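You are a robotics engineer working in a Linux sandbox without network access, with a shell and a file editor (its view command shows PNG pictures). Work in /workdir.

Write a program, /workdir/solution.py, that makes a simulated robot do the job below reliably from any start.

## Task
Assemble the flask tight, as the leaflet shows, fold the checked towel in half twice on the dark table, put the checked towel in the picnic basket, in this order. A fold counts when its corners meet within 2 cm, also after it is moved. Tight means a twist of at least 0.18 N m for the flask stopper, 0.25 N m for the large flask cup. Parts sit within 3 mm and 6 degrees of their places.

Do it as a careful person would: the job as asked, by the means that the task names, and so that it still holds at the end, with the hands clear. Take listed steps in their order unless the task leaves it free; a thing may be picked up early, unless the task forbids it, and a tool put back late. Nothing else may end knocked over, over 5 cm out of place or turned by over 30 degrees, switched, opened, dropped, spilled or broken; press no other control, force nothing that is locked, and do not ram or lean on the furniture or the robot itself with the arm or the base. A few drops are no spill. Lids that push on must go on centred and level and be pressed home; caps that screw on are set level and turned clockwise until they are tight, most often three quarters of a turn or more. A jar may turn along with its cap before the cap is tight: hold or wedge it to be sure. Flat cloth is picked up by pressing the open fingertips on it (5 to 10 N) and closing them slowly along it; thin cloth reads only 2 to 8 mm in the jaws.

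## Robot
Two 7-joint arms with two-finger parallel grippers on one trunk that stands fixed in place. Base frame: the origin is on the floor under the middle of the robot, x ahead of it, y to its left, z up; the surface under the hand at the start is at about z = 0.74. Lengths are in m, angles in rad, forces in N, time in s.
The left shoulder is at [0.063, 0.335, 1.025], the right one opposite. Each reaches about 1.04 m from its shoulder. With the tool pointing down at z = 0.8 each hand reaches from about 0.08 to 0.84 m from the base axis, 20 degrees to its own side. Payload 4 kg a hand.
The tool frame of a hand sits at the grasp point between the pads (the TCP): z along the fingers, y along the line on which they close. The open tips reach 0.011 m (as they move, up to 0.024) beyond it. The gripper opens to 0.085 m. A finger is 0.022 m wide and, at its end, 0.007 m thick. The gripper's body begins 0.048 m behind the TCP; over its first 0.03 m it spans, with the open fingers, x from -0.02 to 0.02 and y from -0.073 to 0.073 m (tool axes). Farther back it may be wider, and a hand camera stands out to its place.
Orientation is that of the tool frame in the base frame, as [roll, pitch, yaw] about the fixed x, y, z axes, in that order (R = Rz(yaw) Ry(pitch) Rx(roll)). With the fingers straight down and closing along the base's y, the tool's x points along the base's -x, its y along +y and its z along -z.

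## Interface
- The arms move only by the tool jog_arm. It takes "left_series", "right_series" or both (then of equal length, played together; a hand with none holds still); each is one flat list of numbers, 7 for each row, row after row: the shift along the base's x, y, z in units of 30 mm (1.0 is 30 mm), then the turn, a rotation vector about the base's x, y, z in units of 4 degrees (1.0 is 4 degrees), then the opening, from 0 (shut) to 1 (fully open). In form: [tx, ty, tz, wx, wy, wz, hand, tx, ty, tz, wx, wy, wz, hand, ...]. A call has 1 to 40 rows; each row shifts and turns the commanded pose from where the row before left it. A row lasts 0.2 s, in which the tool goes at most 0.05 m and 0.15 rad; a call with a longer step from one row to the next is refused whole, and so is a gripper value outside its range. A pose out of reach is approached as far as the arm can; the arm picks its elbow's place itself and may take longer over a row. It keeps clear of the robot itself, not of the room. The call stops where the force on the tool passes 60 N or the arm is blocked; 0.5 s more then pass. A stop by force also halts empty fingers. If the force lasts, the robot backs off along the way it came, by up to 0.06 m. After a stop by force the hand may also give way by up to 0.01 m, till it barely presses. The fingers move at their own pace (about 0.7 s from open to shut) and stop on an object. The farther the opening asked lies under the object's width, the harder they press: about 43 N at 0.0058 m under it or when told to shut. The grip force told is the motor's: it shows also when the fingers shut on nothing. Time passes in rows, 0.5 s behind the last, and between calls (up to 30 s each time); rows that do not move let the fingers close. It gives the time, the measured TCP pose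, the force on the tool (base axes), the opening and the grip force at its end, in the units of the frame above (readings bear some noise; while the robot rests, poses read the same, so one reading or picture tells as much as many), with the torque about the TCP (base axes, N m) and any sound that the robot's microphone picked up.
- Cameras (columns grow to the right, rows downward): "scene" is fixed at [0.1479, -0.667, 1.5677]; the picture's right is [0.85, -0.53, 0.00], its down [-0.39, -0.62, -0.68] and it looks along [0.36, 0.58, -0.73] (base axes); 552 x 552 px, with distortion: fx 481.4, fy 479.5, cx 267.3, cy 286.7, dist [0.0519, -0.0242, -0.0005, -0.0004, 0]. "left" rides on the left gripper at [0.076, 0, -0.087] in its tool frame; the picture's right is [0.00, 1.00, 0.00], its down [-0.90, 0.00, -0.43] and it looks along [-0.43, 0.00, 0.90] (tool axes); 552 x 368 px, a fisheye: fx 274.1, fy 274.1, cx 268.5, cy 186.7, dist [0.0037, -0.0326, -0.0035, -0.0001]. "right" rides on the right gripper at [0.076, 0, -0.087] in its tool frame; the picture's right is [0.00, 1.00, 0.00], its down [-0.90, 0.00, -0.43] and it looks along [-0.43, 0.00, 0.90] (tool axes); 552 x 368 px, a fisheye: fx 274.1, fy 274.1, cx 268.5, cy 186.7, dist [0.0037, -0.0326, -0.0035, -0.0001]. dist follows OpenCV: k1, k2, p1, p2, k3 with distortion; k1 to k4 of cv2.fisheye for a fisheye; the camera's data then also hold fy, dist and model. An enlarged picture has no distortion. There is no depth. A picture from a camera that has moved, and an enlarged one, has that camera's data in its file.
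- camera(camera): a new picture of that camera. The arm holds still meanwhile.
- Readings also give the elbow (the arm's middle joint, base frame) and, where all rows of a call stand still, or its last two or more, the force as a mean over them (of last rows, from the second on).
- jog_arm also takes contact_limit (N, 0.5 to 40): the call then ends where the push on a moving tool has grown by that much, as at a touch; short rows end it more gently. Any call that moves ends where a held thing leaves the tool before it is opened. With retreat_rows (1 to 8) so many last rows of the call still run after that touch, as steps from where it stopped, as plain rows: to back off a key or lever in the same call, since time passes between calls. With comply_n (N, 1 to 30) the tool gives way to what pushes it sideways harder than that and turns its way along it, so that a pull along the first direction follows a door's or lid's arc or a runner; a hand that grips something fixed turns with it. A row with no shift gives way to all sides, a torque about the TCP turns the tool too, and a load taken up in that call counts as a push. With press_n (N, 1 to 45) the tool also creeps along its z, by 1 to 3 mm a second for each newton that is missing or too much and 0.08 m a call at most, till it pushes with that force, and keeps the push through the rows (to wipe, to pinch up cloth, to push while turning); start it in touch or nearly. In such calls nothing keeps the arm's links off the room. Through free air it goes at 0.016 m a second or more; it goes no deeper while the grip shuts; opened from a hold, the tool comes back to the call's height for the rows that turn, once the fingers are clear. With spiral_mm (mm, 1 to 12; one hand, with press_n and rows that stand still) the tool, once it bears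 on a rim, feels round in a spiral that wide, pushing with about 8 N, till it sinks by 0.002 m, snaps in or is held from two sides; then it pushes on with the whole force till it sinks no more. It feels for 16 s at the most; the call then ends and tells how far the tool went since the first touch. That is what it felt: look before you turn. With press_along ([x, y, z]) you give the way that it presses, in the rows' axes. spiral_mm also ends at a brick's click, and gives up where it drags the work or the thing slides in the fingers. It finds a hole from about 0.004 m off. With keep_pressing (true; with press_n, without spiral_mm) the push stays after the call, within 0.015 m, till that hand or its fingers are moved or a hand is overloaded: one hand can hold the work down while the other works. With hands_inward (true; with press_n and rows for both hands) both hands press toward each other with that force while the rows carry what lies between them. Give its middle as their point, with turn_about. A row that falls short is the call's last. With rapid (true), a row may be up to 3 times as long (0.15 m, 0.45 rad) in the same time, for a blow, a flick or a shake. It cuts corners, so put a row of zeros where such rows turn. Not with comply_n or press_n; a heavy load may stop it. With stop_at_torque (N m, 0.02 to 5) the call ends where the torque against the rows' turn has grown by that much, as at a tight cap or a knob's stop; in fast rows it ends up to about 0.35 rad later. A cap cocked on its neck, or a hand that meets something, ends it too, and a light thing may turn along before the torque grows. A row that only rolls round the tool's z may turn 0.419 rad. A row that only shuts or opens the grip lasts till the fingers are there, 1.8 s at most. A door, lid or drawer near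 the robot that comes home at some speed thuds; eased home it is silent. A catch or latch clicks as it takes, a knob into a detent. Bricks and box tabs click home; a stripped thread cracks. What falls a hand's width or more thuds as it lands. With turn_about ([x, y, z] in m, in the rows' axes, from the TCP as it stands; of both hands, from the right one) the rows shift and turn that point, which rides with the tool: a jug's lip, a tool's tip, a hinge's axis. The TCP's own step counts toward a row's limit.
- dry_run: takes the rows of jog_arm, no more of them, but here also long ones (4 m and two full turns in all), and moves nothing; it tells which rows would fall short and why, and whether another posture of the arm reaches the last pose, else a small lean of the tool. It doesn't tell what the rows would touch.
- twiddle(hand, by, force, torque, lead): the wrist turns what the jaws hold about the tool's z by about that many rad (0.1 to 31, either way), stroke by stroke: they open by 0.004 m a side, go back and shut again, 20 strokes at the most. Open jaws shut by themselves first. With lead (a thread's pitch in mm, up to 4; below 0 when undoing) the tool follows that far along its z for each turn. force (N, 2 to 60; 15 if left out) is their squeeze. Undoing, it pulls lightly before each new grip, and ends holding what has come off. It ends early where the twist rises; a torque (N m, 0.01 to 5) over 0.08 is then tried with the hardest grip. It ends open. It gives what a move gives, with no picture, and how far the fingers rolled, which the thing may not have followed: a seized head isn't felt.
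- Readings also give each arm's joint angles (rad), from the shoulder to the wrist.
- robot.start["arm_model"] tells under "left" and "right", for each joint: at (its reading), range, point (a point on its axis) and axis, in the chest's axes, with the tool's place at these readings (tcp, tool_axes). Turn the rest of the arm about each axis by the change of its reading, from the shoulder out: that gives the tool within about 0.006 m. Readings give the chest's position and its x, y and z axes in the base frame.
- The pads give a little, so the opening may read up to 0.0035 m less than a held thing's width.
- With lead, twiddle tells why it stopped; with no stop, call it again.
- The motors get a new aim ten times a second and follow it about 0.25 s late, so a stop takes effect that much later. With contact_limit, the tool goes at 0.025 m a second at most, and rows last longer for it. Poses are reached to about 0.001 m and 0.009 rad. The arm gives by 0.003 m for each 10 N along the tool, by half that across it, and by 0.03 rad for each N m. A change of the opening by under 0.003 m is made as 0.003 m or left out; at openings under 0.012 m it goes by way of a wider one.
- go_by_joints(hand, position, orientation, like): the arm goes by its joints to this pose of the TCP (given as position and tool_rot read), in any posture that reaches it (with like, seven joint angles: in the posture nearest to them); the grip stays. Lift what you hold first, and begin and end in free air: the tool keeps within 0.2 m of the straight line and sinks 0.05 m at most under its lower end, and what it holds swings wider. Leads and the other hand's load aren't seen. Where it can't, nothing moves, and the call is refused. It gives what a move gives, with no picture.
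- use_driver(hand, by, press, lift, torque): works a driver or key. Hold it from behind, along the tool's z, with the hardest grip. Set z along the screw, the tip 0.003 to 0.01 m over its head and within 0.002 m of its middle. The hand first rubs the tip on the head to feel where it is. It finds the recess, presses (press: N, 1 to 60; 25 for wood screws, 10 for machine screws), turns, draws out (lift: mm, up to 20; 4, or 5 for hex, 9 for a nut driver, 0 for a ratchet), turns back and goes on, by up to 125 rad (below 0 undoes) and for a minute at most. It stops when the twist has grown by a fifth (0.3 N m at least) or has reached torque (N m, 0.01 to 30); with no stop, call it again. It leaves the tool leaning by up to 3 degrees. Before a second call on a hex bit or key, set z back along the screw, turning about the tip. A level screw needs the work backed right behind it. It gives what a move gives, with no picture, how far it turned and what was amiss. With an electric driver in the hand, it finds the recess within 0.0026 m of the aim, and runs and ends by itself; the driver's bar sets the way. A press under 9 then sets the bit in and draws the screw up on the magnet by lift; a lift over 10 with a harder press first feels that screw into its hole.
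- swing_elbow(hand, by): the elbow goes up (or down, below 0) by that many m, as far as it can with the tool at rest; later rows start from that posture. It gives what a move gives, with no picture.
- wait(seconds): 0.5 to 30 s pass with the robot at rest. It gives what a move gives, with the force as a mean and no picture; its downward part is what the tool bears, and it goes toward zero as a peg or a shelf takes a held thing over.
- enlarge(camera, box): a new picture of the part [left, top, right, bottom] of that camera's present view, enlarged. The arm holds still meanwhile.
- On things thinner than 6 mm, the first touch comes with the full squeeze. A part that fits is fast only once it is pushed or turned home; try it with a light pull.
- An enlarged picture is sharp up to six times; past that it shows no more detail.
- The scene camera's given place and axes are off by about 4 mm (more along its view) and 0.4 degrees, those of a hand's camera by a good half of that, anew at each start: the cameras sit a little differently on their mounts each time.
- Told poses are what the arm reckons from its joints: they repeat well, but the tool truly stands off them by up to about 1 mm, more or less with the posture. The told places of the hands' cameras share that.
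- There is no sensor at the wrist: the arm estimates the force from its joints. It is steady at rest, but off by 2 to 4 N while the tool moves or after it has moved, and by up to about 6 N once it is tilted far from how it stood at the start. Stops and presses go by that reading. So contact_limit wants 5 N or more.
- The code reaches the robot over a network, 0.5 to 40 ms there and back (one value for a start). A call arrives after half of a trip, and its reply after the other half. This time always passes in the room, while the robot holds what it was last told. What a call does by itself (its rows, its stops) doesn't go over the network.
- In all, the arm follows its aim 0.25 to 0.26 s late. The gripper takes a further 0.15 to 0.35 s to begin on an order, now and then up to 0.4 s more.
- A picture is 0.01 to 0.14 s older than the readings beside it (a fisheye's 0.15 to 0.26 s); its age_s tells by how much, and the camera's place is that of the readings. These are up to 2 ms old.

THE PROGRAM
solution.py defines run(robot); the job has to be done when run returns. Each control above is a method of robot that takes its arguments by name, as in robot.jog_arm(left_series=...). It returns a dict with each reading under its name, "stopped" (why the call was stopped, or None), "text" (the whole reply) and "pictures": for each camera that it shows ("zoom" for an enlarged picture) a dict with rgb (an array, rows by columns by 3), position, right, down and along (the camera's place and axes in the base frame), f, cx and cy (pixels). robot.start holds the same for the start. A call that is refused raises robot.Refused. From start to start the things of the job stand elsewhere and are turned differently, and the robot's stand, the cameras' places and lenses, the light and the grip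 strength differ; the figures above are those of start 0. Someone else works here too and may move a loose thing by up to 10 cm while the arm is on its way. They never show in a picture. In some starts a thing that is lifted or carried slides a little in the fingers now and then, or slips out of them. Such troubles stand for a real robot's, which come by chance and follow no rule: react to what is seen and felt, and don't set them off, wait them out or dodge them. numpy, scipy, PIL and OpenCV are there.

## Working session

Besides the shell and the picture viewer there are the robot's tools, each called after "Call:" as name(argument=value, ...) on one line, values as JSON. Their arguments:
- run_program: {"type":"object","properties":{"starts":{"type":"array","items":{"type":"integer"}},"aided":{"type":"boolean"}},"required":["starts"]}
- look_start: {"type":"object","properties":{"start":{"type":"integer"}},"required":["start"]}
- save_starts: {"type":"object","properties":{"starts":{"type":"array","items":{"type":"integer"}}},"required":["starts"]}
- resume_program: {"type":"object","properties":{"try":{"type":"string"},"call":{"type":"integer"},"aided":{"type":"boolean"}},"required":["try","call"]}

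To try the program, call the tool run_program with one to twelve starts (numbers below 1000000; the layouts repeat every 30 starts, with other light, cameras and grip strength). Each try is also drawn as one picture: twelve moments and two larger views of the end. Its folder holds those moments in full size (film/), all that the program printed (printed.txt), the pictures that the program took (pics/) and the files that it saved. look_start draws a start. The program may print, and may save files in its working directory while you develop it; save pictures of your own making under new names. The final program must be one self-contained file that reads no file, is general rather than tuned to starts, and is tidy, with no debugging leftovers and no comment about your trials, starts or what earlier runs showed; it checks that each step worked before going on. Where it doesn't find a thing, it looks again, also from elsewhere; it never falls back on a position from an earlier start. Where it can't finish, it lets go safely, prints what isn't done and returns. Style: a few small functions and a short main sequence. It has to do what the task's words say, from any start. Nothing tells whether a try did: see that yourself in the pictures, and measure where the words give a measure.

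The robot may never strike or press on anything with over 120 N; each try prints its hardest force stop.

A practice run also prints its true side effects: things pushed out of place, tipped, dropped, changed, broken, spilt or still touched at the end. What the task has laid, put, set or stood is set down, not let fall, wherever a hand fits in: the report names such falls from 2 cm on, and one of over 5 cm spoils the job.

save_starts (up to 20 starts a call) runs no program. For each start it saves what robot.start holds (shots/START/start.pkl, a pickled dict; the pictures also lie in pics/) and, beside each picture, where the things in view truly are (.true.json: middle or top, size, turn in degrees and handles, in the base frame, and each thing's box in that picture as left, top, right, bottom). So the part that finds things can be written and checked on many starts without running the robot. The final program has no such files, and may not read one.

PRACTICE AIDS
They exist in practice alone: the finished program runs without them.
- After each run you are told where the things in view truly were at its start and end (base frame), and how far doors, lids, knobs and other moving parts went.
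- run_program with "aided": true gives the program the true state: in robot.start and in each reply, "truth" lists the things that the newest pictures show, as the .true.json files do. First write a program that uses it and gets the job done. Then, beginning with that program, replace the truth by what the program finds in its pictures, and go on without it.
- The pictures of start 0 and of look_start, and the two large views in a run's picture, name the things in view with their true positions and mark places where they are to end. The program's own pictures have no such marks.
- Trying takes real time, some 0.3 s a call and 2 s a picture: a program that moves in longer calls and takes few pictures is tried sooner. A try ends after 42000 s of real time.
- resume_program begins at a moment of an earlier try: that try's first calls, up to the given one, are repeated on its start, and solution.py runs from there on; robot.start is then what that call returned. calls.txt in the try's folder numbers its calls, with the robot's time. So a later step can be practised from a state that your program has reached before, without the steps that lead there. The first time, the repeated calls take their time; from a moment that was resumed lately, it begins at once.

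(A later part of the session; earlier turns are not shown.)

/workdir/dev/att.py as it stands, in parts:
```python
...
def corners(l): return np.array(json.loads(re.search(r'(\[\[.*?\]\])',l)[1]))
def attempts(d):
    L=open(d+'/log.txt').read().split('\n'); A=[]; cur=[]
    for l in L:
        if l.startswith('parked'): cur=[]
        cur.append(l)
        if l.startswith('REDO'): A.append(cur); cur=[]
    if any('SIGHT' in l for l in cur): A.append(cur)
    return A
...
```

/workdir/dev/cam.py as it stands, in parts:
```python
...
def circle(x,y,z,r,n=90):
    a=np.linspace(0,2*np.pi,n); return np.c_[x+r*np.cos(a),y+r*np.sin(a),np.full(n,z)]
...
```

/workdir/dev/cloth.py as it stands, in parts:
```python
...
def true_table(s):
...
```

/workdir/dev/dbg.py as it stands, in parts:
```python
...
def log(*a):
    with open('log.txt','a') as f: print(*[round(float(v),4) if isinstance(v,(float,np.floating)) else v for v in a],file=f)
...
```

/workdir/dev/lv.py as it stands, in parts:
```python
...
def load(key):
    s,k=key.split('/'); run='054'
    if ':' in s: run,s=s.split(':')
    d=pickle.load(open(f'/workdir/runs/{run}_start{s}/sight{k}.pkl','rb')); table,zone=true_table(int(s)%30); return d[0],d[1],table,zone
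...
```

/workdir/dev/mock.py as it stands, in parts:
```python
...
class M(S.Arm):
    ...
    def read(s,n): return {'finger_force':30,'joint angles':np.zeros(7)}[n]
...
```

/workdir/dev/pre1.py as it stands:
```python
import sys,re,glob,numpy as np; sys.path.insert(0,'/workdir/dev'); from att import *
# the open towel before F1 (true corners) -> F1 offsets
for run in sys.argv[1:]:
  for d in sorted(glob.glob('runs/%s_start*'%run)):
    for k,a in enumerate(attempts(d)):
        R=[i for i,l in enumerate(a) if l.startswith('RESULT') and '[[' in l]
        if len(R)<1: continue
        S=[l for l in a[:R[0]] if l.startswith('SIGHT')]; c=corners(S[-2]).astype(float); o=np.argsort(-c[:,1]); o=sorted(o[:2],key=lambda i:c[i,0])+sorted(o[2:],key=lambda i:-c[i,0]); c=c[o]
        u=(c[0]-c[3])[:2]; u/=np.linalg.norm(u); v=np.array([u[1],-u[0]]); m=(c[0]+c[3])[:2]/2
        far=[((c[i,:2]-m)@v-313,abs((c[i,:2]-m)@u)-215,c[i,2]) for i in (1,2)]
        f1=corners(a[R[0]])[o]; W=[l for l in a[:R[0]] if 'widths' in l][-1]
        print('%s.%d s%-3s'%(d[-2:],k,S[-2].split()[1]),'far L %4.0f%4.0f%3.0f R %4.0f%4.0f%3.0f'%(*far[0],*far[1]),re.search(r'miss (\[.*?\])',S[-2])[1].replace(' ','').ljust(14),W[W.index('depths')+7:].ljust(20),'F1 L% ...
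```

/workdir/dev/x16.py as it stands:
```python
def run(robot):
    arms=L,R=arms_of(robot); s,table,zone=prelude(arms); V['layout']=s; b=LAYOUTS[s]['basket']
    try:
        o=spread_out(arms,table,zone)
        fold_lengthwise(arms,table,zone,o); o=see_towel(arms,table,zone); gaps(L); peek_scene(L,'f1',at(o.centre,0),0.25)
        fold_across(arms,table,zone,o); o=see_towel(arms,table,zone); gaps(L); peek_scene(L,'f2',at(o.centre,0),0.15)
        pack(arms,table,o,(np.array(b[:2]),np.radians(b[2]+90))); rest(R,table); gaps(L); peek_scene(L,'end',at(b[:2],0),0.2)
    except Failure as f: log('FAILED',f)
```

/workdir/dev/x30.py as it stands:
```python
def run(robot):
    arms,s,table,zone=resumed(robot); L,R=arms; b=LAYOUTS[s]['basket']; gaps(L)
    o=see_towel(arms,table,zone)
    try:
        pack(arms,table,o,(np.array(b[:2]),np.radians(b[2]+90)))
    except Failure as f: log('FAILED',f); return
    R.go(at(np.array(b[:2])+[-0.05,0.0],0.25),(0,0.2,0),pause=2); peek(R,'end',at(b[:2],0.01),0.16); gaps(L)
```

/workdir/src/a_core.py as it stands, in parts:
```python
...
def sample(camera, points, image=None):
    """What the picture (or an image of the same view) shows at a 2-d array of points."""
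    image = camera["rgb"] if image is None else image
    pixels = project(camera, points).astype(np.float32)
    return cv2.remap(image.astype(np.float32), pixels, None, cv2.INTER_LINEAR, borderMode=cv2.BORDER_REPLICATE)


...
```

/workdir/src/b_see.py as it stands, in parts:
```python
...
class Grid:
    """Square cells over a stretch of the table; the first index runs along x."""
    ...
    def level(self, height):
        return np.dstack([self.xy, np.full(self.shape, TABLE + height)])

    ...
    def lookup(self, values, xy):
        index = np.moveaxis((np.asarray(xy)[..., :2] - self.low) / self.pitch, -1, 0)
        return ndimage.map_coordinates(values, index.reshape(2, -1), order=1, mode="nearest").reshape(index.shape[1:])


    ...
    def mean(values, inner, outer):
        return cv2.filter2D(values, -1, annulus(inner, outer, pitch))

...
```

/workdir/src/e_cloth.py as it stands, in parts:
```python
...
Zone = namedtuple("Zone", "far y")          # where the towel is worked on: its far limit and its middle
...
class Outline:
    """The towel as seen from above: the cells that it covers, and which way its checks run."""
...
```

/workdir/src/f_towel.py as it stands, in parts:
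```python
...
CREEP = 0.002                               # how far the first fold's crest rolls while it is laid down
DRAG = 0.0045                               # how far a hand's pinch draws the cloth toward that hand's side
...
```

View /tmp/m.png

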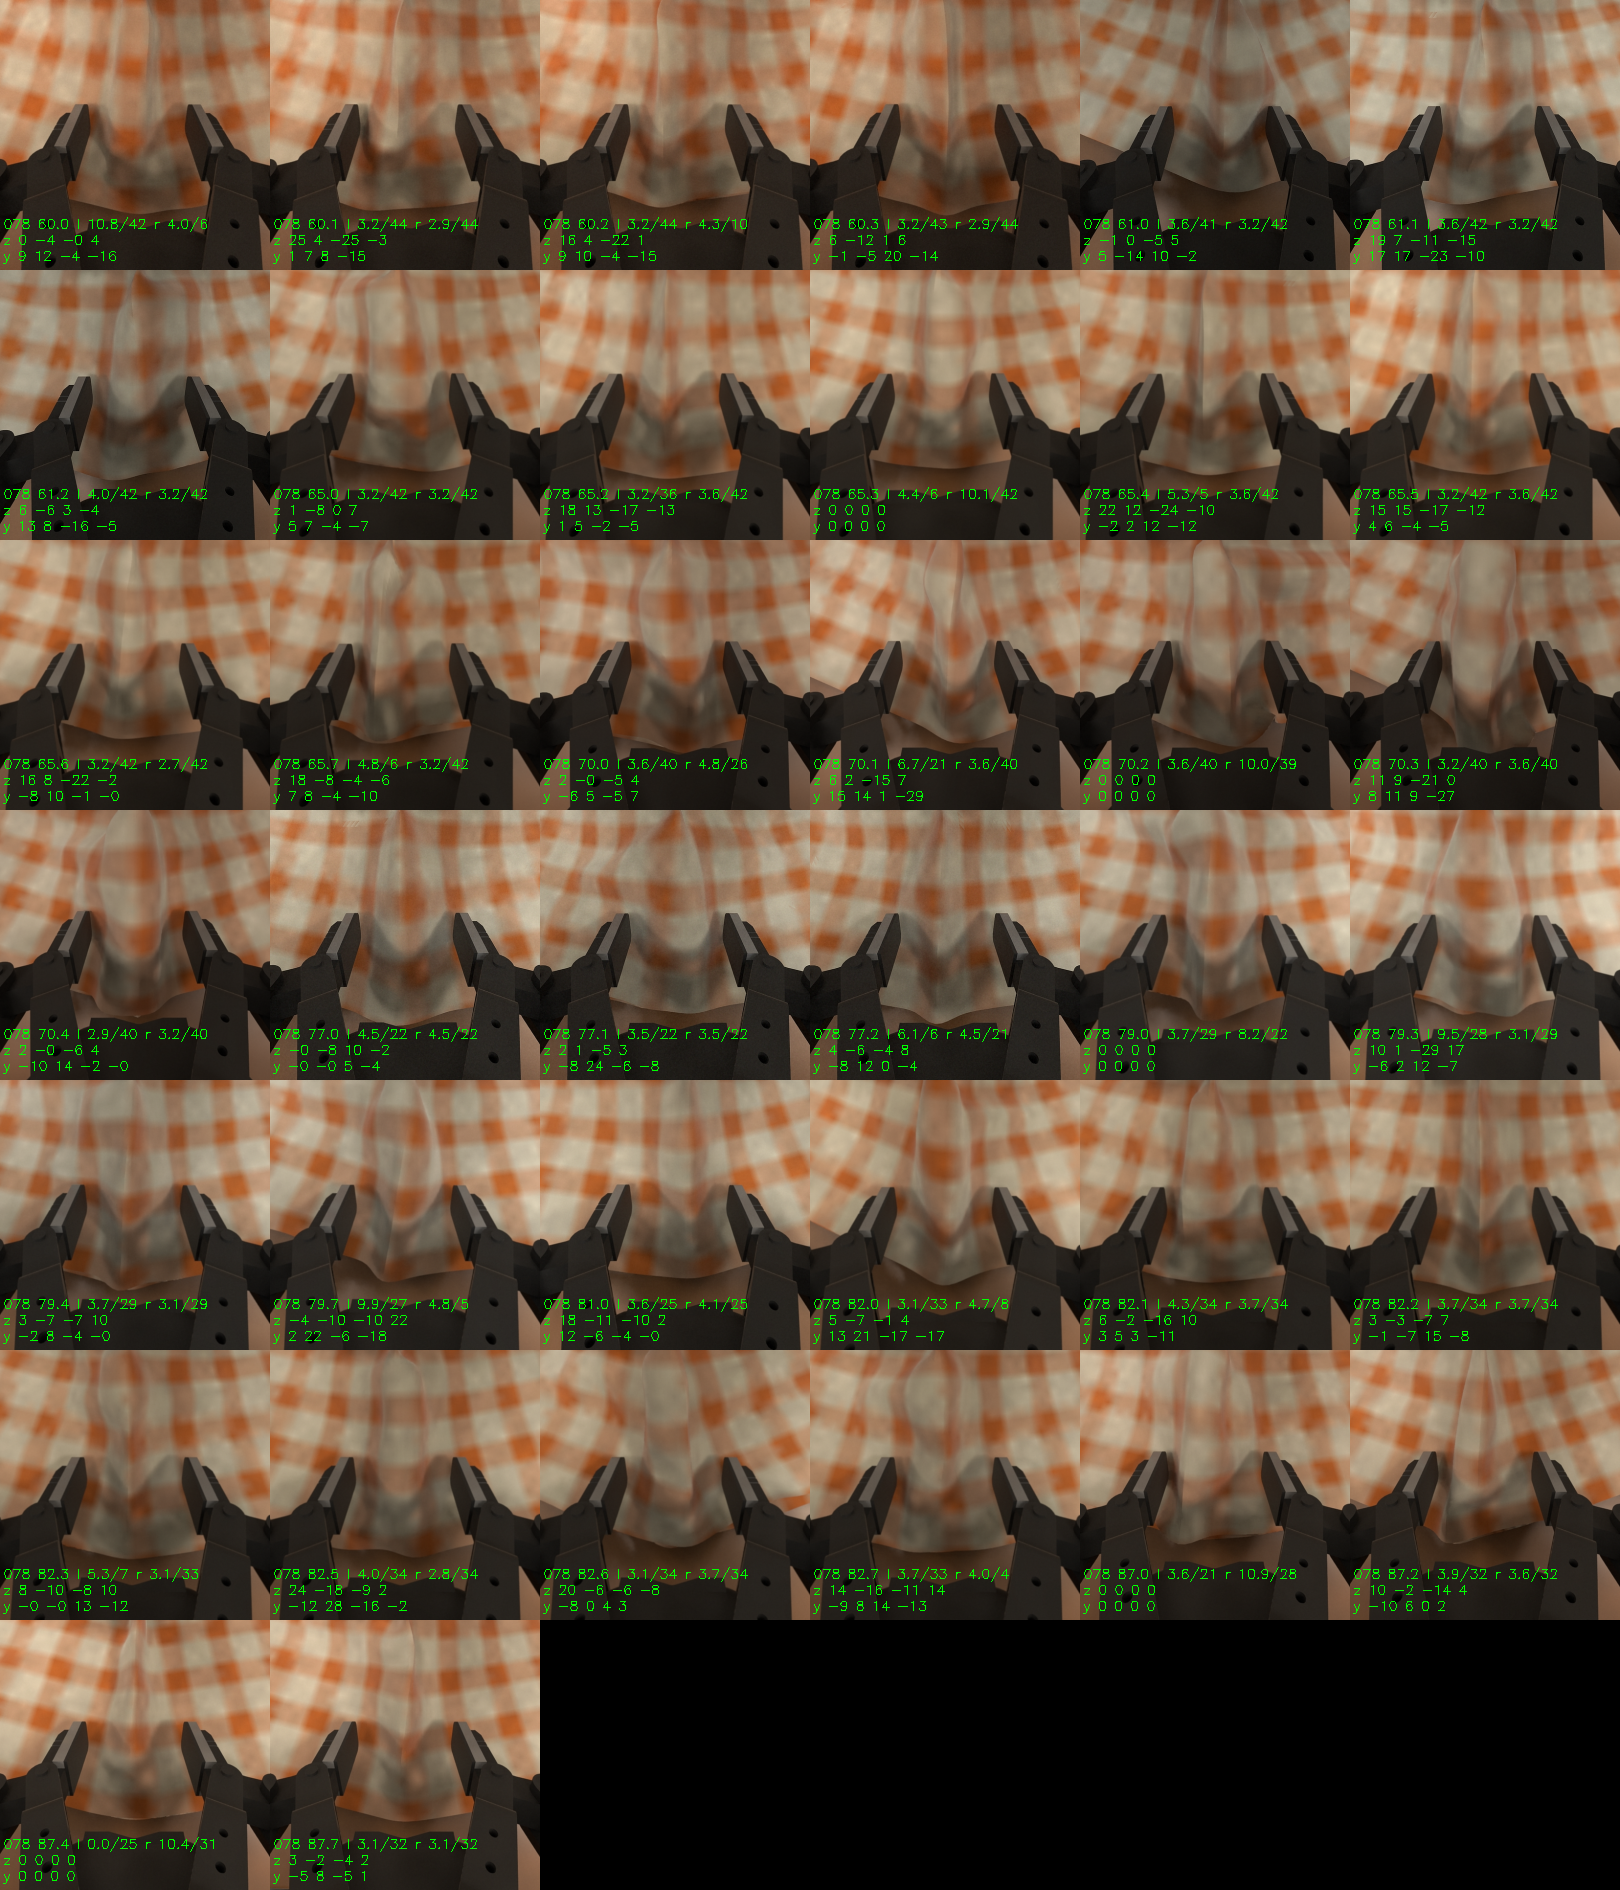

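```bash
cd /workdir && cat > dev/post1.py <<'EOF'
import sys,re,glob,numpy as np; sys.path.insert(0,'/workdir/dev'); from att import *
for run in sys.argv[1:]:
  for d in sorted(glob.glob('runs/%s_start*'%run)):
    for k,a in enumerate(attempts(d)):
        R=[i for i,l in enumerate(a) if l.startswith('RESULT') and '[[' in l]
        if len(R)<1: continue
        S=[l for l in a[:R[0]] if l.startswith('SIGHT')]; c=corners(S[-2]).astype(float); o=np.argsort(-c[:,1]); o=sorted(o[:2],key=lambda i:c[i,0])+sorted(o[2:],key=lambda i:-c[i,0])
        f=corners(a[R[0]])[o]; g=max(np.linalg.norm((f[0]-f[1])[:2]),np.linalg.norm((f[3]-f[2])[:2]))
        if 11<g<30: print(run,'%s.%d s%-3s'%(d[-2:],k,S[-1].split()[1]),o,'L%4d%4d z %2d %2d | R%4d%4d z %2d %2d'%(*(f[0]-f[1])[:2],f[0,2],f[1,2],*(f[3]-f[2])[:2],f[3,2],f[2,2]),'top w %d bottom w %d'%(np.linalg.norm(f[0]-f[3]),np.linalg.norm(f[1]-f[2])))
EOF
python3 dev/post1.py 069 074 078; cat dev/big.py
```

```text
069 47.0 s4   [np.int64(3), np.int64(0), np.int64(1), np.int64(2)] L  -2  -5 z  2  1 | R -11 -22 z  9 10 top w 434 bottom w 417
069 48.0 s11  [np.int64(1), np.int64(2), np.int64(3), np.int64(0)] L  -2  -5 z  2  1 | R -14 -18 z  4  7 top w 436 bottom w 423
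069 50.0 s8   [np.int64(3), np.int64(0), np.int64(1), np.int64(2)] L   0 -11 z  9  1 | R -11 -19 z  1  9 top w 430 bottom w 422
074 48.0 s10  [np.int64(3), np.int64(0), np.int64(1), np.int64(2)] L  -4  -1 z  1  1 | R -11 -11 z  5  1 top w 433 bottom w 423
074 59.0 s3   [np.int64(1), np.int64(2), np.int64(3), np.int64(0)] L  -2 -16 z  2  2 | R  -1  -3 z 10  2 top w 419 bottom w 432
078 60.3 s41  [np.int64(1), np.int64(2), np.int64(3), np.int64(0)] L  -6  -5 z  1  1 | R -18 -16 z  6  7 top w 433 bottom w 422
078 61.1 s21  [np.int64(3), np.int64(0), np.int64(1), np.int64(2)] L  -5 -12 z  1  1 | R -10 -15 z  3 11 top w 426 bottom w 423
078 61.2 s35  [np.int64(3), np.int64(0), np.int64(1), np.int64(2)] L  -4  -7 z  2  1 | R -15 -18 z  1  5 top w 431 bottom w 420
078 65.7 s81  [np.int64(3), np.int64(0), np.int64(1), np.int64(2)] L  -4 -12 z  9  1 | R  -4  -5 z  6  4 top w 429 bottom w 436
078 77.0 s5   [np.int64(3), np.int64(0), np.int64(1), np.int64(2)] L  -2  -6 z  1  1 | R -10 -24 z  3 11 top w 434 bottom w 416
078 77.1 s16  [np.int64(2), np.int64(1), np.int64(0), np.int64(3)] L -17   8 z 23  2 | R  -4   7 z 12  1 top w 429 bottom w 428
078 79.3 s49  [np.int64(2), np.int64(1), np.int64(0), np.int64(3)] L  -4  -2 z  4  1 | R  12  14 z 12  4 top w 420 bottom w 436
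078 82.3 s39  [np.int64(3), np.int64(0), np.int64(1), np.int64(2)] L   5 -11 z 13  5 | R  -8  -5 z 10  5 top w 424 bottom w 430
078 82.6 s68  [np.int64(3), np.int64(0), np.int64(1), np.int64(2)] L  -7  -8 z 10  2 | R  10 -11 z 11  1 top w 435 bottom w 432
078 87.1 s29  [np.int64(0), np.int64(3), np.int64(2), np.int64(1)] L  -7  12 z  4  4 | R  -1  10 z 14  1 top w 427 bottom w 425
078 87.2 s47  [np.int64(0), np.int64(3), np.int64(2), np.int64(1)] L -11  11 z 15  7 | R   2   5 z 18  1 top w 432 bottom w 426
078 87.3 s54  [np.int64(1), np.int64(2), np.int64(3), np.int64(0)] L  -9  -6 z  1  5 | R -10 -15 z 15 12 top w 433 bottom w 424
import sys,pickle,cv2,numpy as np,glob
sys.path.insert(0,'/workdir'); import solution as S
ims=[]
for a in sys.argv[2:]:
    s,ks=a.split(':')
    for k in ks.split(','):
        views,c,lay,zone=pickle.load(open(glob.glob(f'/workdir/runs/{sys.argv[1]}*_start{s}/sight{k}.pkl')[0],'rb'))
        m=c.mean(0); g=S.Grid(m[:2]-[0.2,0.28],m[:2]+[0.2,0.28],0.001); P=g.level(0.003)
        im=np.where((g.xy[...,1]>m[1])[...,None],S.sample(views[0],P),S.sample(views[1],P))[::-1,::-1,::-1].astype(np.uint8).copy()[:400,:560]
        cv2.putText(im,f'{s}:{k}',(2,12),0,0.45,(255,255,0),1); ims.append(im)
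ims+=[ims[0]*0]*(-len(ims)%2)
cv2.imwrite('/tmp/m.png',np.vstack([np.hstack(ims[i:i+2]) for i in range(0,len(ims),2)]))
```

```bash
cd /workdir && cat > /tmp/c.py <<'EOF'
import sys,pickle,cv2,numpy as np,glob
sys.path.insert(0,'/workdir'); import solution as S
ims=[]
for a in sys.argv[1:]:
    r,s,k=a.split(':')
    views,c=pickle.load(open(f'/workdir/runs/{r}_start{s}/sight{k}.pkl','rb'))[:2]
    o=np.argsort(c[:,1]); m=c[o[:2]].mean(0); g=S.Grid(m[:2]-[0.03,0.03],m[:2]+[0.07,0.07],0.0004); P=g.level(0.003); row=[]
    for v in (views[1],views[-1]):
        im=S.sample(v,P)[::-1,::-1,::-1].astype(np.uint8).copy()[:250,:250]
        for i in o[:2]:
            q=(np.array(g.shape)-1-(c[i,:2]-g.low)/g.pitch)[::-1]; cv2.circle(im,(int(q[0]),int(q[1])),3,(255,0,0),1)
        cv2.putText(im,a,(2,12),0,0.45,(255,255,0),1); row.append(im)
    ims.append(np.vstack(row))
cv2.imwrite('/tmp/m.png',np.hstack(ims))
EOF
python3 /tmp/c.py 078:77:5 078:61:21 078:61:35 078:60:41 078:87:54 078:77:25
```

```text
(no output)
```

View /tmp/m.png

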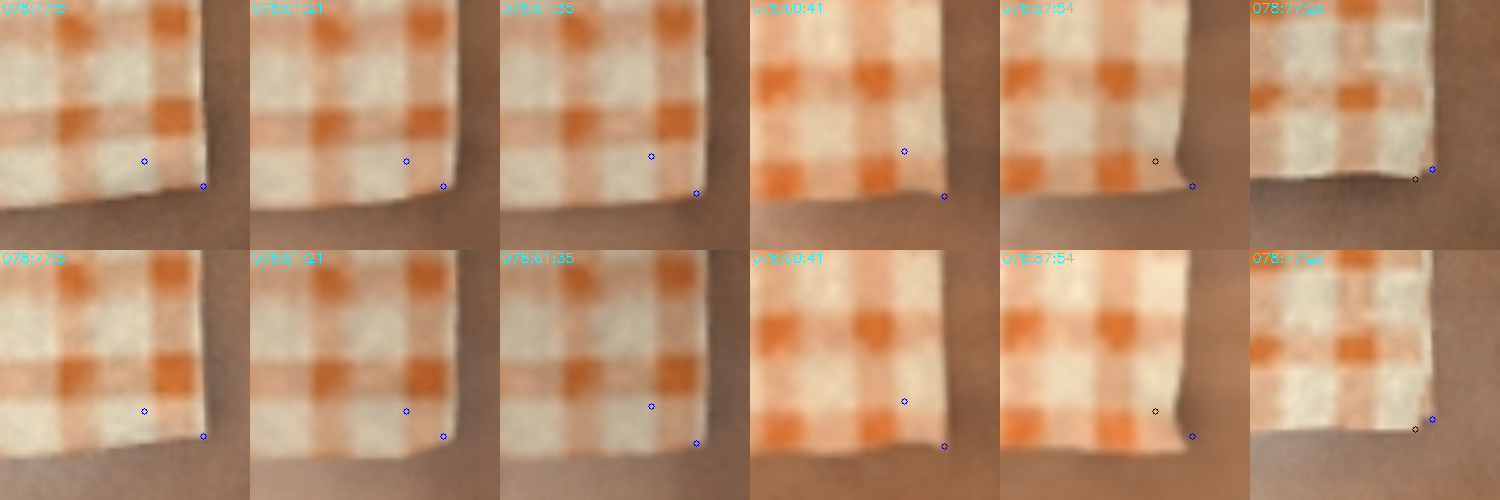

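```bash
cd /workdir
cat > /tmp/z.py <<'EOF'
import sys,pickle,glob,numpy as np,re
sys.path.insert(0,'/workdir'); import solution as S
print(sorted((round(1000*(S.true_table(s)[1].far-S.true_table(s)[0].front)),s) for s in range(30)))
for d in sorted(glob.glob('/workdir/runs/078_start*')):
    L=open(d+'/log.txt').read(); m=re.search(r'zone Zone\(far=np.float64\(([\d.]+)\), y=(?:np.float64\()?([-\d.]+)\)?\) ([\d.]+)',L)
    if not m: continue
    far,y,front=map(float,m.groups()); X=[]
    for f in glob.glob(d+'/sight*.pkl'):
        c=pickle.load(open(f,'rb'))[1]
        if c is None: continue
        o=np.argsort(c[:,0])
        if abs(abs(c[o[0],1]-c[o[1],1])-0.43)<0.012 and c[o[2],0]-c[o[1],0]>0.2: X.append(c[o[:2],0].mean()-(far-0.035))
    print(d[-2:],'depth %.0f'%(1000*(far-front)),'y %.2f'%y,'near hem - end',np.round(1000*np.percentile(X,[5,25,50,75,95])),len(X))
EOF
python3 /tmp/z.py
```

```text
[(312, 10), (320, 19), (320, 27), (332, 13), (340, 6), (351, 15), (351, 18), (351, 23), (358, 12), (363, 26), (365, 2), (367, 0), (367, 1), (367, 3), (367, 4), (367, 5), (367, 7), (367, 8), (367, 9), (367, 11), (367, 14), (367, 16), (367, 17), (367, 20), (367, 21), (367, 22), (367, 24), (367, 25), (367, 28), (367, 29)]
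60 depth 359 y 0.00 near hem - end [-289. -278. -276. -266. -249.] 9
61 depth 366 y -0.10 near hem - end [-304. -296. -278. -269. -248.] 10
65 depth 367 y 0.04 near hem - end [-322. -292. -275. -262. -257.] 19
70 depth 299 y 0.14 near hem - end [-272. -270. -268. -260. -234.] 12
77 depth 361 y 0.00 near hem - end [-300. -293. -276. -261. -259.] 4
79 depth 318 y 0.00 near hem - end [-293. -281. -271. -265. -259.] 15
81 depth 366 y -0.19 near hem - end [-282. -280. -277. -275. -273.] 2
82 depth 341 y 0.00 near hem - end [-291. -273. -264. -257. -250.] 12
87 depth 314 y 0.00 near hem - end [-280. -275. -267. -258. -237.] 16
```

```bash
cd /workdir && cat > /tmp/c.py <<'EOF'
import sys,pickle,cv2,numpy as np,glob
sys.path.insert(0,'/workdir'); import solution as S
rows=[]
for a in sys.argv[1:]:
    r,s,k=a.split(':')
    views,c,lay,zone=pickle.load(open(f'/workdir/runs/{r}_start{s}/sight{k}.pkl','rb'))
    table,_=S.true_table(lay); o=S.Outline(views,table,S.Zone(*zone))
    m=o.centre; g=S.Grid(m-[0.13,0.27],m+[0.13,0.27],0.0013); P=g.level(0.003); row=[]
    d=o.grid.lookup(o.depth,g.xy)
    for v in views:
        im=S.sample(v,P)[...,::-1].astype(np.uint8); im[(np.abs(d)<0.0007)&(np.indices(d.shape).sum(0)%6<2)]=(0,255,0); im=im[::-1,::-1].copy()[:200,:415]
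        for p in c:
            q=(np.array(g.shape)-1-(p[:2]-g.low)/g.pitch)[::-1]; cv2.circle(im,(int(q[0]),int(q[1])),3,(255,0,0),1)
        cv2.putText(im,a,(2,12),0,0.45,(255,255,0),1); row.append(im)
    rows.append(np.hstack(row+[row[0]*0]*(4-len(row))))
cv2.imwrite('/tmp/m.png',np.vstack(rows))
EOF
python3 /tmp/c.py 078:65:30 078:87:73 078:60:19 078:77:27 078:82:27
```

```text
(no output)
```

View /tmp/m.png

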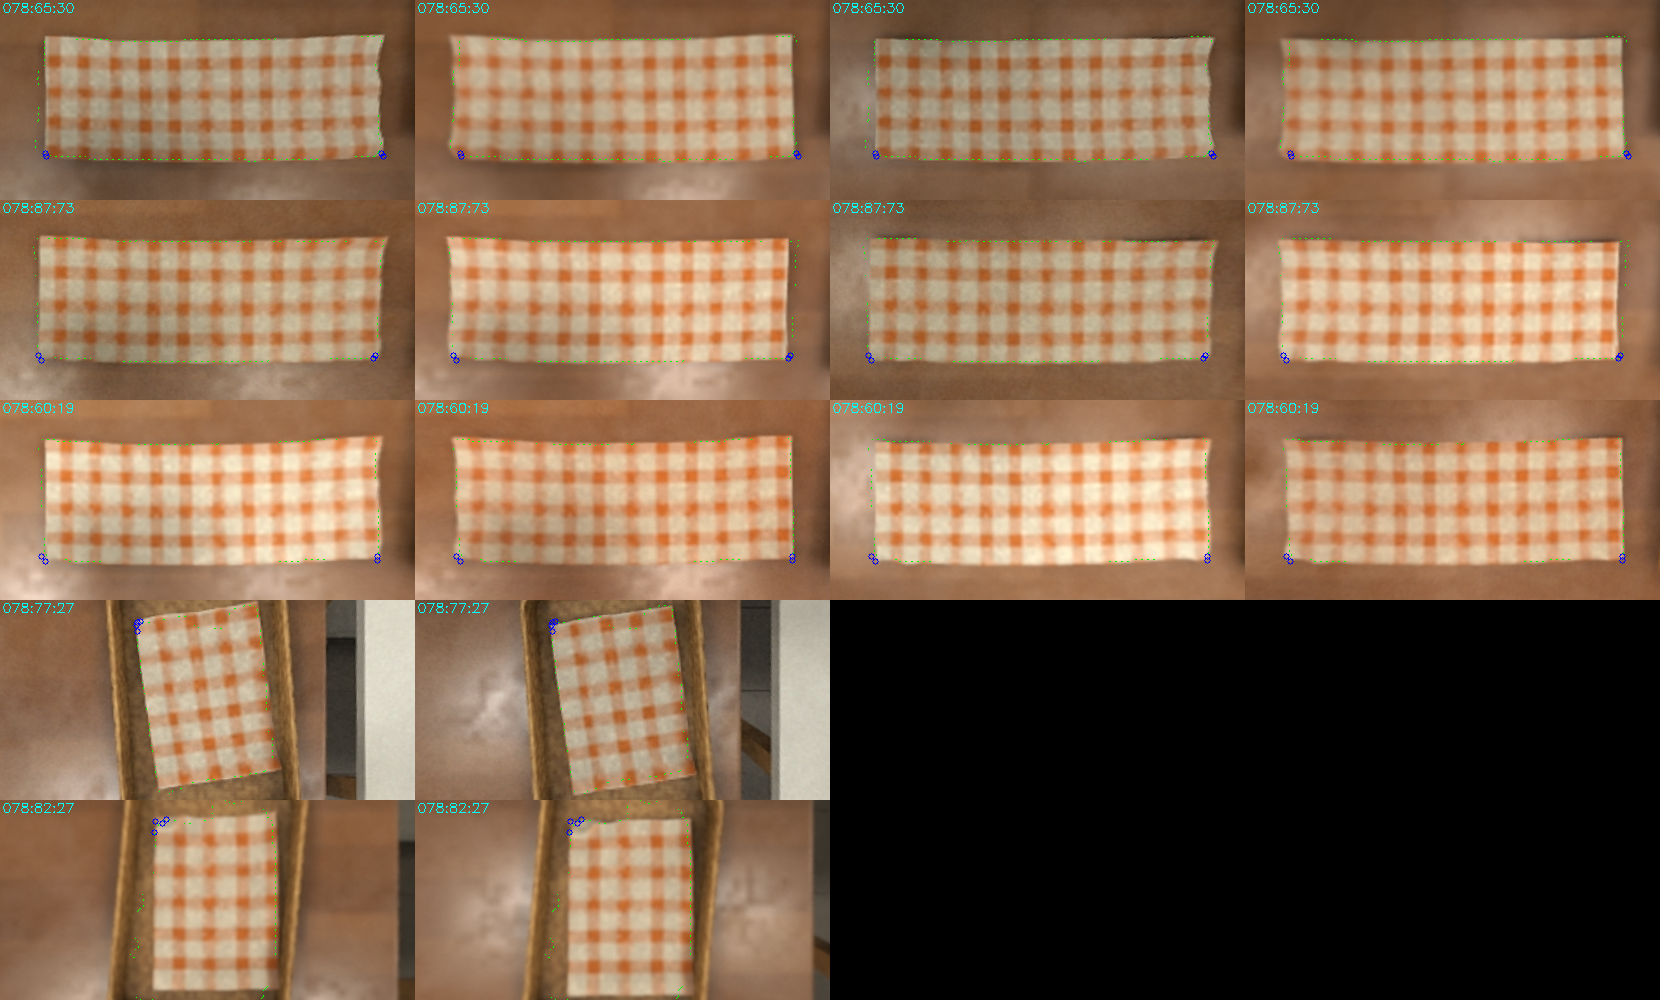

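```bash
cd /workdir && cat > /tmp/c.py <<'EOF'
import sys,pickle,cv2,numpy as np,glob
sys.path.insert(0,'/workdir'); import solution as S
ims=[]
for a in sys.argv[1:]:
    r,s,k=a.split(':')
    views,c,lay,zone=pickle.load(open(f'/workdir/runs/{r}_start{s}/sight{k}.pkl','rb'))
    u,v=np.meshgrid(np.linspace(-0.05,1.05,473),np.linspace(-0.05,1.05,344)); 
    if np.linalg.norm(c[1]-c[0])<np.linalg.norm(c[3]-c[0]): print('0-1 short')
    P=(c[0]*((1-u)*(1-v))[...,None]+c[1]*(u*(1-v))[...,None]+c[2]*(u*v)[...,None]+c[3]*((1-u)*v)[...,None]); P[...,2]=0.742
    im=np.where((P[...,1]>c[:,1].mean())[...,None],S.sample(views[2],P),S.sample(views[3],P))[...,::-1].astype(np.uint8).copy(); cv2.putText(im,a,(2,12),0,0.45,(255,255,0),1); im[:,236]=(255,0,0); im[172]=(255,0,0); ims.append(im)
cv2.imwrite('/tmp/m.png',np.hstack(ims))
EOF
python3 /tmp/c.py 078:87:65 078:77:24 078:81:14
```

```text
(no output)
```

View /tmp/m.png

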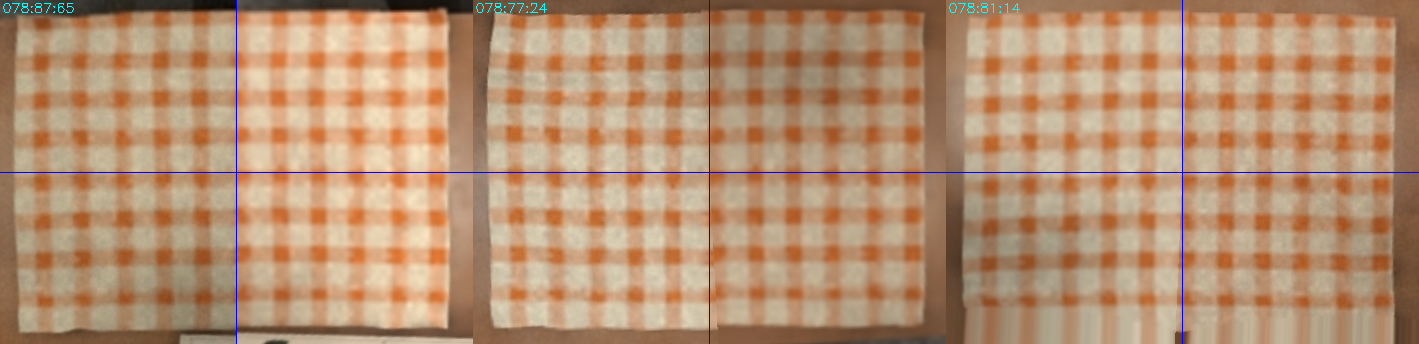

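```bash
cd /workdir && wc -l src/*.py dev/cloth.py dev/x16.py dev/x30.py mk.sh && cat mk.sh && cat src/a_core.py
```

```text
   253 src/a_core.py
   236 src/b_see.py
   231 src/c_table.py
   479 src/d_flask.py
   341 src/e_cloth.py
   355 src/f_towel.py
    85 src/g_main.py
    98 dev/cloth.py
     8 dev/x16.py
     7 dev/x30.py
     2 mk.sh
  2095 total
#!/bin/sh
cat src/*.py dev/dbg.py "$@" > solution.py && python3 -m py_compile solution.py
"""Assemble the tea flask, fold the checked towel twice and lay it in the picnic basket."""
from collections import namedtuple

import cv2
import numpy as np
from scipy import ndimage, optimize
from scipy.spatial.transform import Rotation

TABLE = 0.74                                # height of the table top
STAND = 0.16                                # how far the robot's own stand reaches ahead
JAWS = 0.085                                # widest opening
LENS = np.array([0.076, 0.0, -0.087])       # hand camera in the tool frame
PALM = 0.047                                # from the TCP back to the gripper's body
UPPER, FORE = 0.421, 0.314                  # lengths of upper arm and forearm
UP = np.array([0.0, 0.0, 1.0])
FLIP = np.diag([1.0, -1.0, -1.0])


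class Failure(Exception):
    """A step could not be done."""


class Mishap(Failure):
    """A step went wrong, but is worth another try."""


# ---------------------------------------------------------------- geometry

def at(xy, height):
    """The point that lies so high above the table."""
    return np.array([xy[0], xy[1], TABLE + height])


def heading(angle):
    return np.array([np.cos(angle), np.sin(angle)])


def bearing(vector):
    return np.arctan2(vector[1], vector[0])


def wrap(angle):
    return (angle + np.pi) % (2 * np.pi) - np.pi


def length(vector):
    return np.linalg.norm(vector, axis=-1)


def tool_axes(attitude):
    """Tool frame for (yaw, pitch, roll). At zero it points down with its camera on the +x side;
    pitch swings the fingertips toward the camera's side, roll swings them to the left of it."""
    yaw, pitch, roll = attitude
    return Rotation.from_euler("ZYX", [yaw, -pitch, roll]).as_matrix() @ FLIP


def tip_reach(width):
    """How far the fingertips stand beyond the TCP at this opening."""
    return np.sqrt(0.0575 ** 2 - (width / 2 - 0.0052) ** 2) - 0.0333


# ---------------------------------------------------------------- arms

class Arm:
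    """One arm with its gripper and camera; both arms share one dict of readings."""

    def __init__(self, robot, side, readings):
        self.robot, self.side, self.readings = robot, side, readings
        self.winding = -1 if side == "left" else 1
        self.shoulder = np.array([0.06, -0.33 * self.winding, 1.025])
        self.width = min(self.opening, JAWS)
        self.lens_error = np.zeros(3)
        self.load = self.wood = None
        self.lens = self.picture()
        self.lens_axes = {name: self.axes.T @ self.lens[name] for name in ("right", "down", "along")}
        self.resync()

    def read(self, name):
        return np.array(self.readings[f"{self.side}_{name}"])

    @property
    def position(self):
        return self.read("position")

    @property
    def axes(self):
        return Rotation.from_euler("xyz", self.read("tool_rot")).as_matrix()

    @property
    def opening(self):
        return float(self.read("opening"))

    def call(self, control, **arguments):
        reply = getattr(self.robot, control)(**arguments)
        self.readings.update(reply)
        return reply

    def resync(self):
        """Take the measured pose as the commanded one, with the yaw wound as the last joint is."""
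        yaw, pitch, roll = Rotation.from_matrix(self.axes @ FLIP).as_euler("ZYX")
        wrist = self.position - 0.31 * self.axes[:, 2]
        wound = bearing(wrist - self.read("elbow")) + self.winding * self.read("joint angles")[6]
        self.aim = self.position
        self.attitude = np.array([wound + wrap(yaw - wound), -pitch, roll])

    def posture(self, position, attitude, margin=0.0):
        """The joint angles for a pose with the elbow straight up, or None if it is too near or too far."""
        axes = tool_axes(attitude)
        span = position - 0.31 * axes[:, 2] - self.shoulder
        reach = length(span)
        if not 0.245 + margin < reach < 0.735 - margin:
            return None
        lean = np.arccos(span[2] / reach) - np.arccos((reach ** 2 + UPPER ** 2 - FORE ** 2) / (2 * UPPER * reach))
        bend = np.arccos((reach ** 2 - UPPER ** 2 - FORE ** 2) / (2 * UPPER * FORE))
        forearm = Rotation.from_euler("ZY", [bearing(span), lean + bend])
        roll, flex, spin = (forearm.inv() * Rotation.from_matrix(axes @ np.diag([-1, -1, 1]))).as_euler("ZYZ")
        if abs(roll) > np.pi / 2:
            roll, flex, spin = wrap(roll + np.pi), -flex, wrap(spin + np.pi)
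        return np.array([bearing(span) * self.winding, lean, 0, bend, -roll * self.winding, flex, -spin * self.winding])

    def reaches(self, position, attitude, margin=0.015):
        """Whether the arm gets to this pose with some play left in its joints."""
        joints = self.posture(position, attitude, margin)
        return joints is not None and abs(joints[5]) < 1.95 and abs(attitude[0] - joints[0] * self.winding) < 2.7

    def swing(self, position, attitude):
        """Go by the joints to a pose in free air, or just above it, ending with the elbow up; True if that worked."""
        for goal in (position + rise * UP for rise in (0, 0.02, 0.04) if self.reaches(position + rise * UP, attitude, 0)):
            try:
                reply = self.call("go_by_joints", hand=self.side, position=goal.tolist(), like=self.posture(goal, attitude).tolist(),
                                  orientation=Rotation.from_matrix(tool_axes(attitude)).as_euler("xyz").tolist())
            except self.robot.Refused:
                log("swing refused", goal, attitude)
                continue
            self.aim, self.attitude = goal, np.array(attitude)
            if reply["stopped"]:
                self.resync()
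            return not reply["stopped"]
        return False

    def rows(self, poses, widths=None):
        """Rows of jog_arm that lead through these (position, attitude) poses."""
        rows, here, axes = [], self.aim, tool_axes(self.attitude)
        for (position, attitude), width in zip(poses, widths or [self.width] * len(poses)):
            turned = tool_axes(attitude)
            turn = Rotation.from_matrix(turned @ axes.T).as_rotvec(degrees=True)
            rows += [*(position - here) / 0.03, *turn / 4, width / JAWS]
            here, axes = position, turned
        return [float(value) for value in rows]

    def line(self, position=None, attitude=None, step=0.04, count=None, start=None):
        """Evenly spaced poses from the present (or the given) pose to another."""
        here, held = start or (self.aim, self.attitude)
        position = here if position is None else np.asarray(position, float)
        attitude = held if attitude is None else np.asarray(attitude, float)
        count = count or int(max(length(position - here) / step, np.abs(attitude - held).sum() / 0.14)) + 1
        return [(here + (position - here) * k / count, held + (attitude - held) * k / count)
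                for k in range(1, count + 1)]

    def go(self, position=None, attitude=None, step=0.04, pause=0, **options):
        poses = self.line(position, attitude, step)
        return play({self: poses + poses[-1:] * pause}, **options)

    def grip(self, width):
        self.width = float(np.clip(width, 0, JAWS))
        return self.go()

    def settle(self, position, attitude):
        """Go to a pose and trim away what the joints' friction leaves over."""
        self.go(position, attitude, pause=1)
        for _ in range(4):
            miss = position - self.position
            lean = Rotation.from_matrix(tool_axes(attitude) @ self.axes.T).as_rotvec()
            if length(miss[:2]) < 0.0004 and length(lean[:2]) < 0.005:
                break
            row = [*0.7 * miss / 0.03, *0.5 * np.degrees(lean) / 4, self.width / JAWS]
            self.call("jog_arm", **{f"{self.side}_series": [float(value) for value in row]})

    def picture(self):
        return self.call("camera", camera=self.side)["pictures"][self.side]

    def close_up(self, centre, radius):
        """An enlarged picture of the level disc around this point."""
        camera = dict(self.lens, position=self.position + self.axes @ LENS,
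                      **{name: self.axes @ axis for name, axis in self.lens_axes.items()})
        outline = project(camera, centre + radius * SPOKES)
        box = np.clip([outline.min(0), outline.max(0)], 0, camera["rgb"].shape[1::-1]).ravel()
        return self.call("enlarge", camera=self.side, box=[int(v) for v in box])["pictures"]["zoom"]


def play(paths, **options):
    """Move one arm or both through their poses; True if all of them were reached."""
    count = max(map(len, paths.values()))
    paths = {arm: poses + poses[-1:] * (count - len(poses)) for arm, poses in paths.items()}
    for first in range(0, count, 40):
        part = {arm: poses[first:first + 40] for arm, poses in paths.items()}
        series = {f"{arm.side}_series": arm.rows(poses) for arm, poses in part.items()}
        reply = next(iter(paths)).call("jog_arm", **series, **options)
        arrived = not reply["stopped"] and "out of reach" not in reply["text"]
        for arm, poses in part.items():
            arm.aim, arm.attitude = poses[-1]
            if not arrived or "press_n" in options:
                arm.resync()
        if not arrived:
            return False
    return True


# ---------------------------------------------------------------- pictures

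SPOKES = np.array([[*heading(angle), 0] for angle in np.linspace(0, 2 * np.pi, 72, endpoint=False)])


def project(camera, points):
    """Pixel (column, row) of base-frame points."""
    offset = np.asarray(points) - camera["position"]
    x, y, z = (offset @ camera[name] for name in ("right", "down", "along"))
    if camera.get("model") == "fisheye":
        off_axis = np.hypot(x, y) + 1e-9
        angle = np.arctan2(off_axis, z)
        scale = angle * np.polyval([*camera["dist"][::-1], 1], angle ** 2) / off_axis
    else:
        scale = 1 / np.maximum(z, 1e-6)
    return np.stack([camera["cx"] + camera["f"] * x * scale,
                     camera["cy"] + camera.get("fy", camera["f"]) * y * scale], -1)


def sample(camera, points, image=None):
    """What the picture (or an image of the same view) shows at a 2-d array of points."""
    image = camera["rgb"] if image is None else image
    pixels = project(camera, points).astype(np.float32)
    return cv2.remap(image.astype(np.float32), pixels, None, cv2.INTER_LINEAR, borderMode=cv2.BORDER_REPLICATE)


def rim_contrast(camera, centre, radii):
    """For each radius, how strongly the colour changes across that circle, all the way round."""
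    polar = np.sqrt(sample(camera, centre + SPOKES[:, None] * radii[:, None]))
    return length(np.gradient(cv2.GaussianBlur(polar, (7, 1), 1.3), axis=1).mean(0))


def fit_rims(camera, guess, rims, span=0.006):
    """Centre of the level concentric rims near the guess, and how clear they are."""
    def contrast(shift, pitch):
        radii = np.arange(min(rims) - 0.0012, max(rims) + 0.0012, pitch)
        profile = rim_contrast(camera, guess + np.append(shift, 0) / 1000, radii)
        return sum(profile[np.abs(radii - rim) < 0.0007].max() for rim in rims)

    steps = np.arange(-span, span + 1e-6, 0.001) * 1000
    rough = max((np.array([x, y]) for x in steps for y in steps), key=lambda shift: contrast(shift, 0.0004))
    simplex = rough + [[0, 0], [0.5, 0], [0, 0.5]]
    best = optimize.minimize(lambda shift: -contrast(shift, 0.0001), rough, method="Nelder-Mead",
                             options={"initial_simplex": simplex, "xatol": 0.02, "fatol": 1e-3})
    return guess + np.append(best.x, 0) / 1000, -best.fun
```

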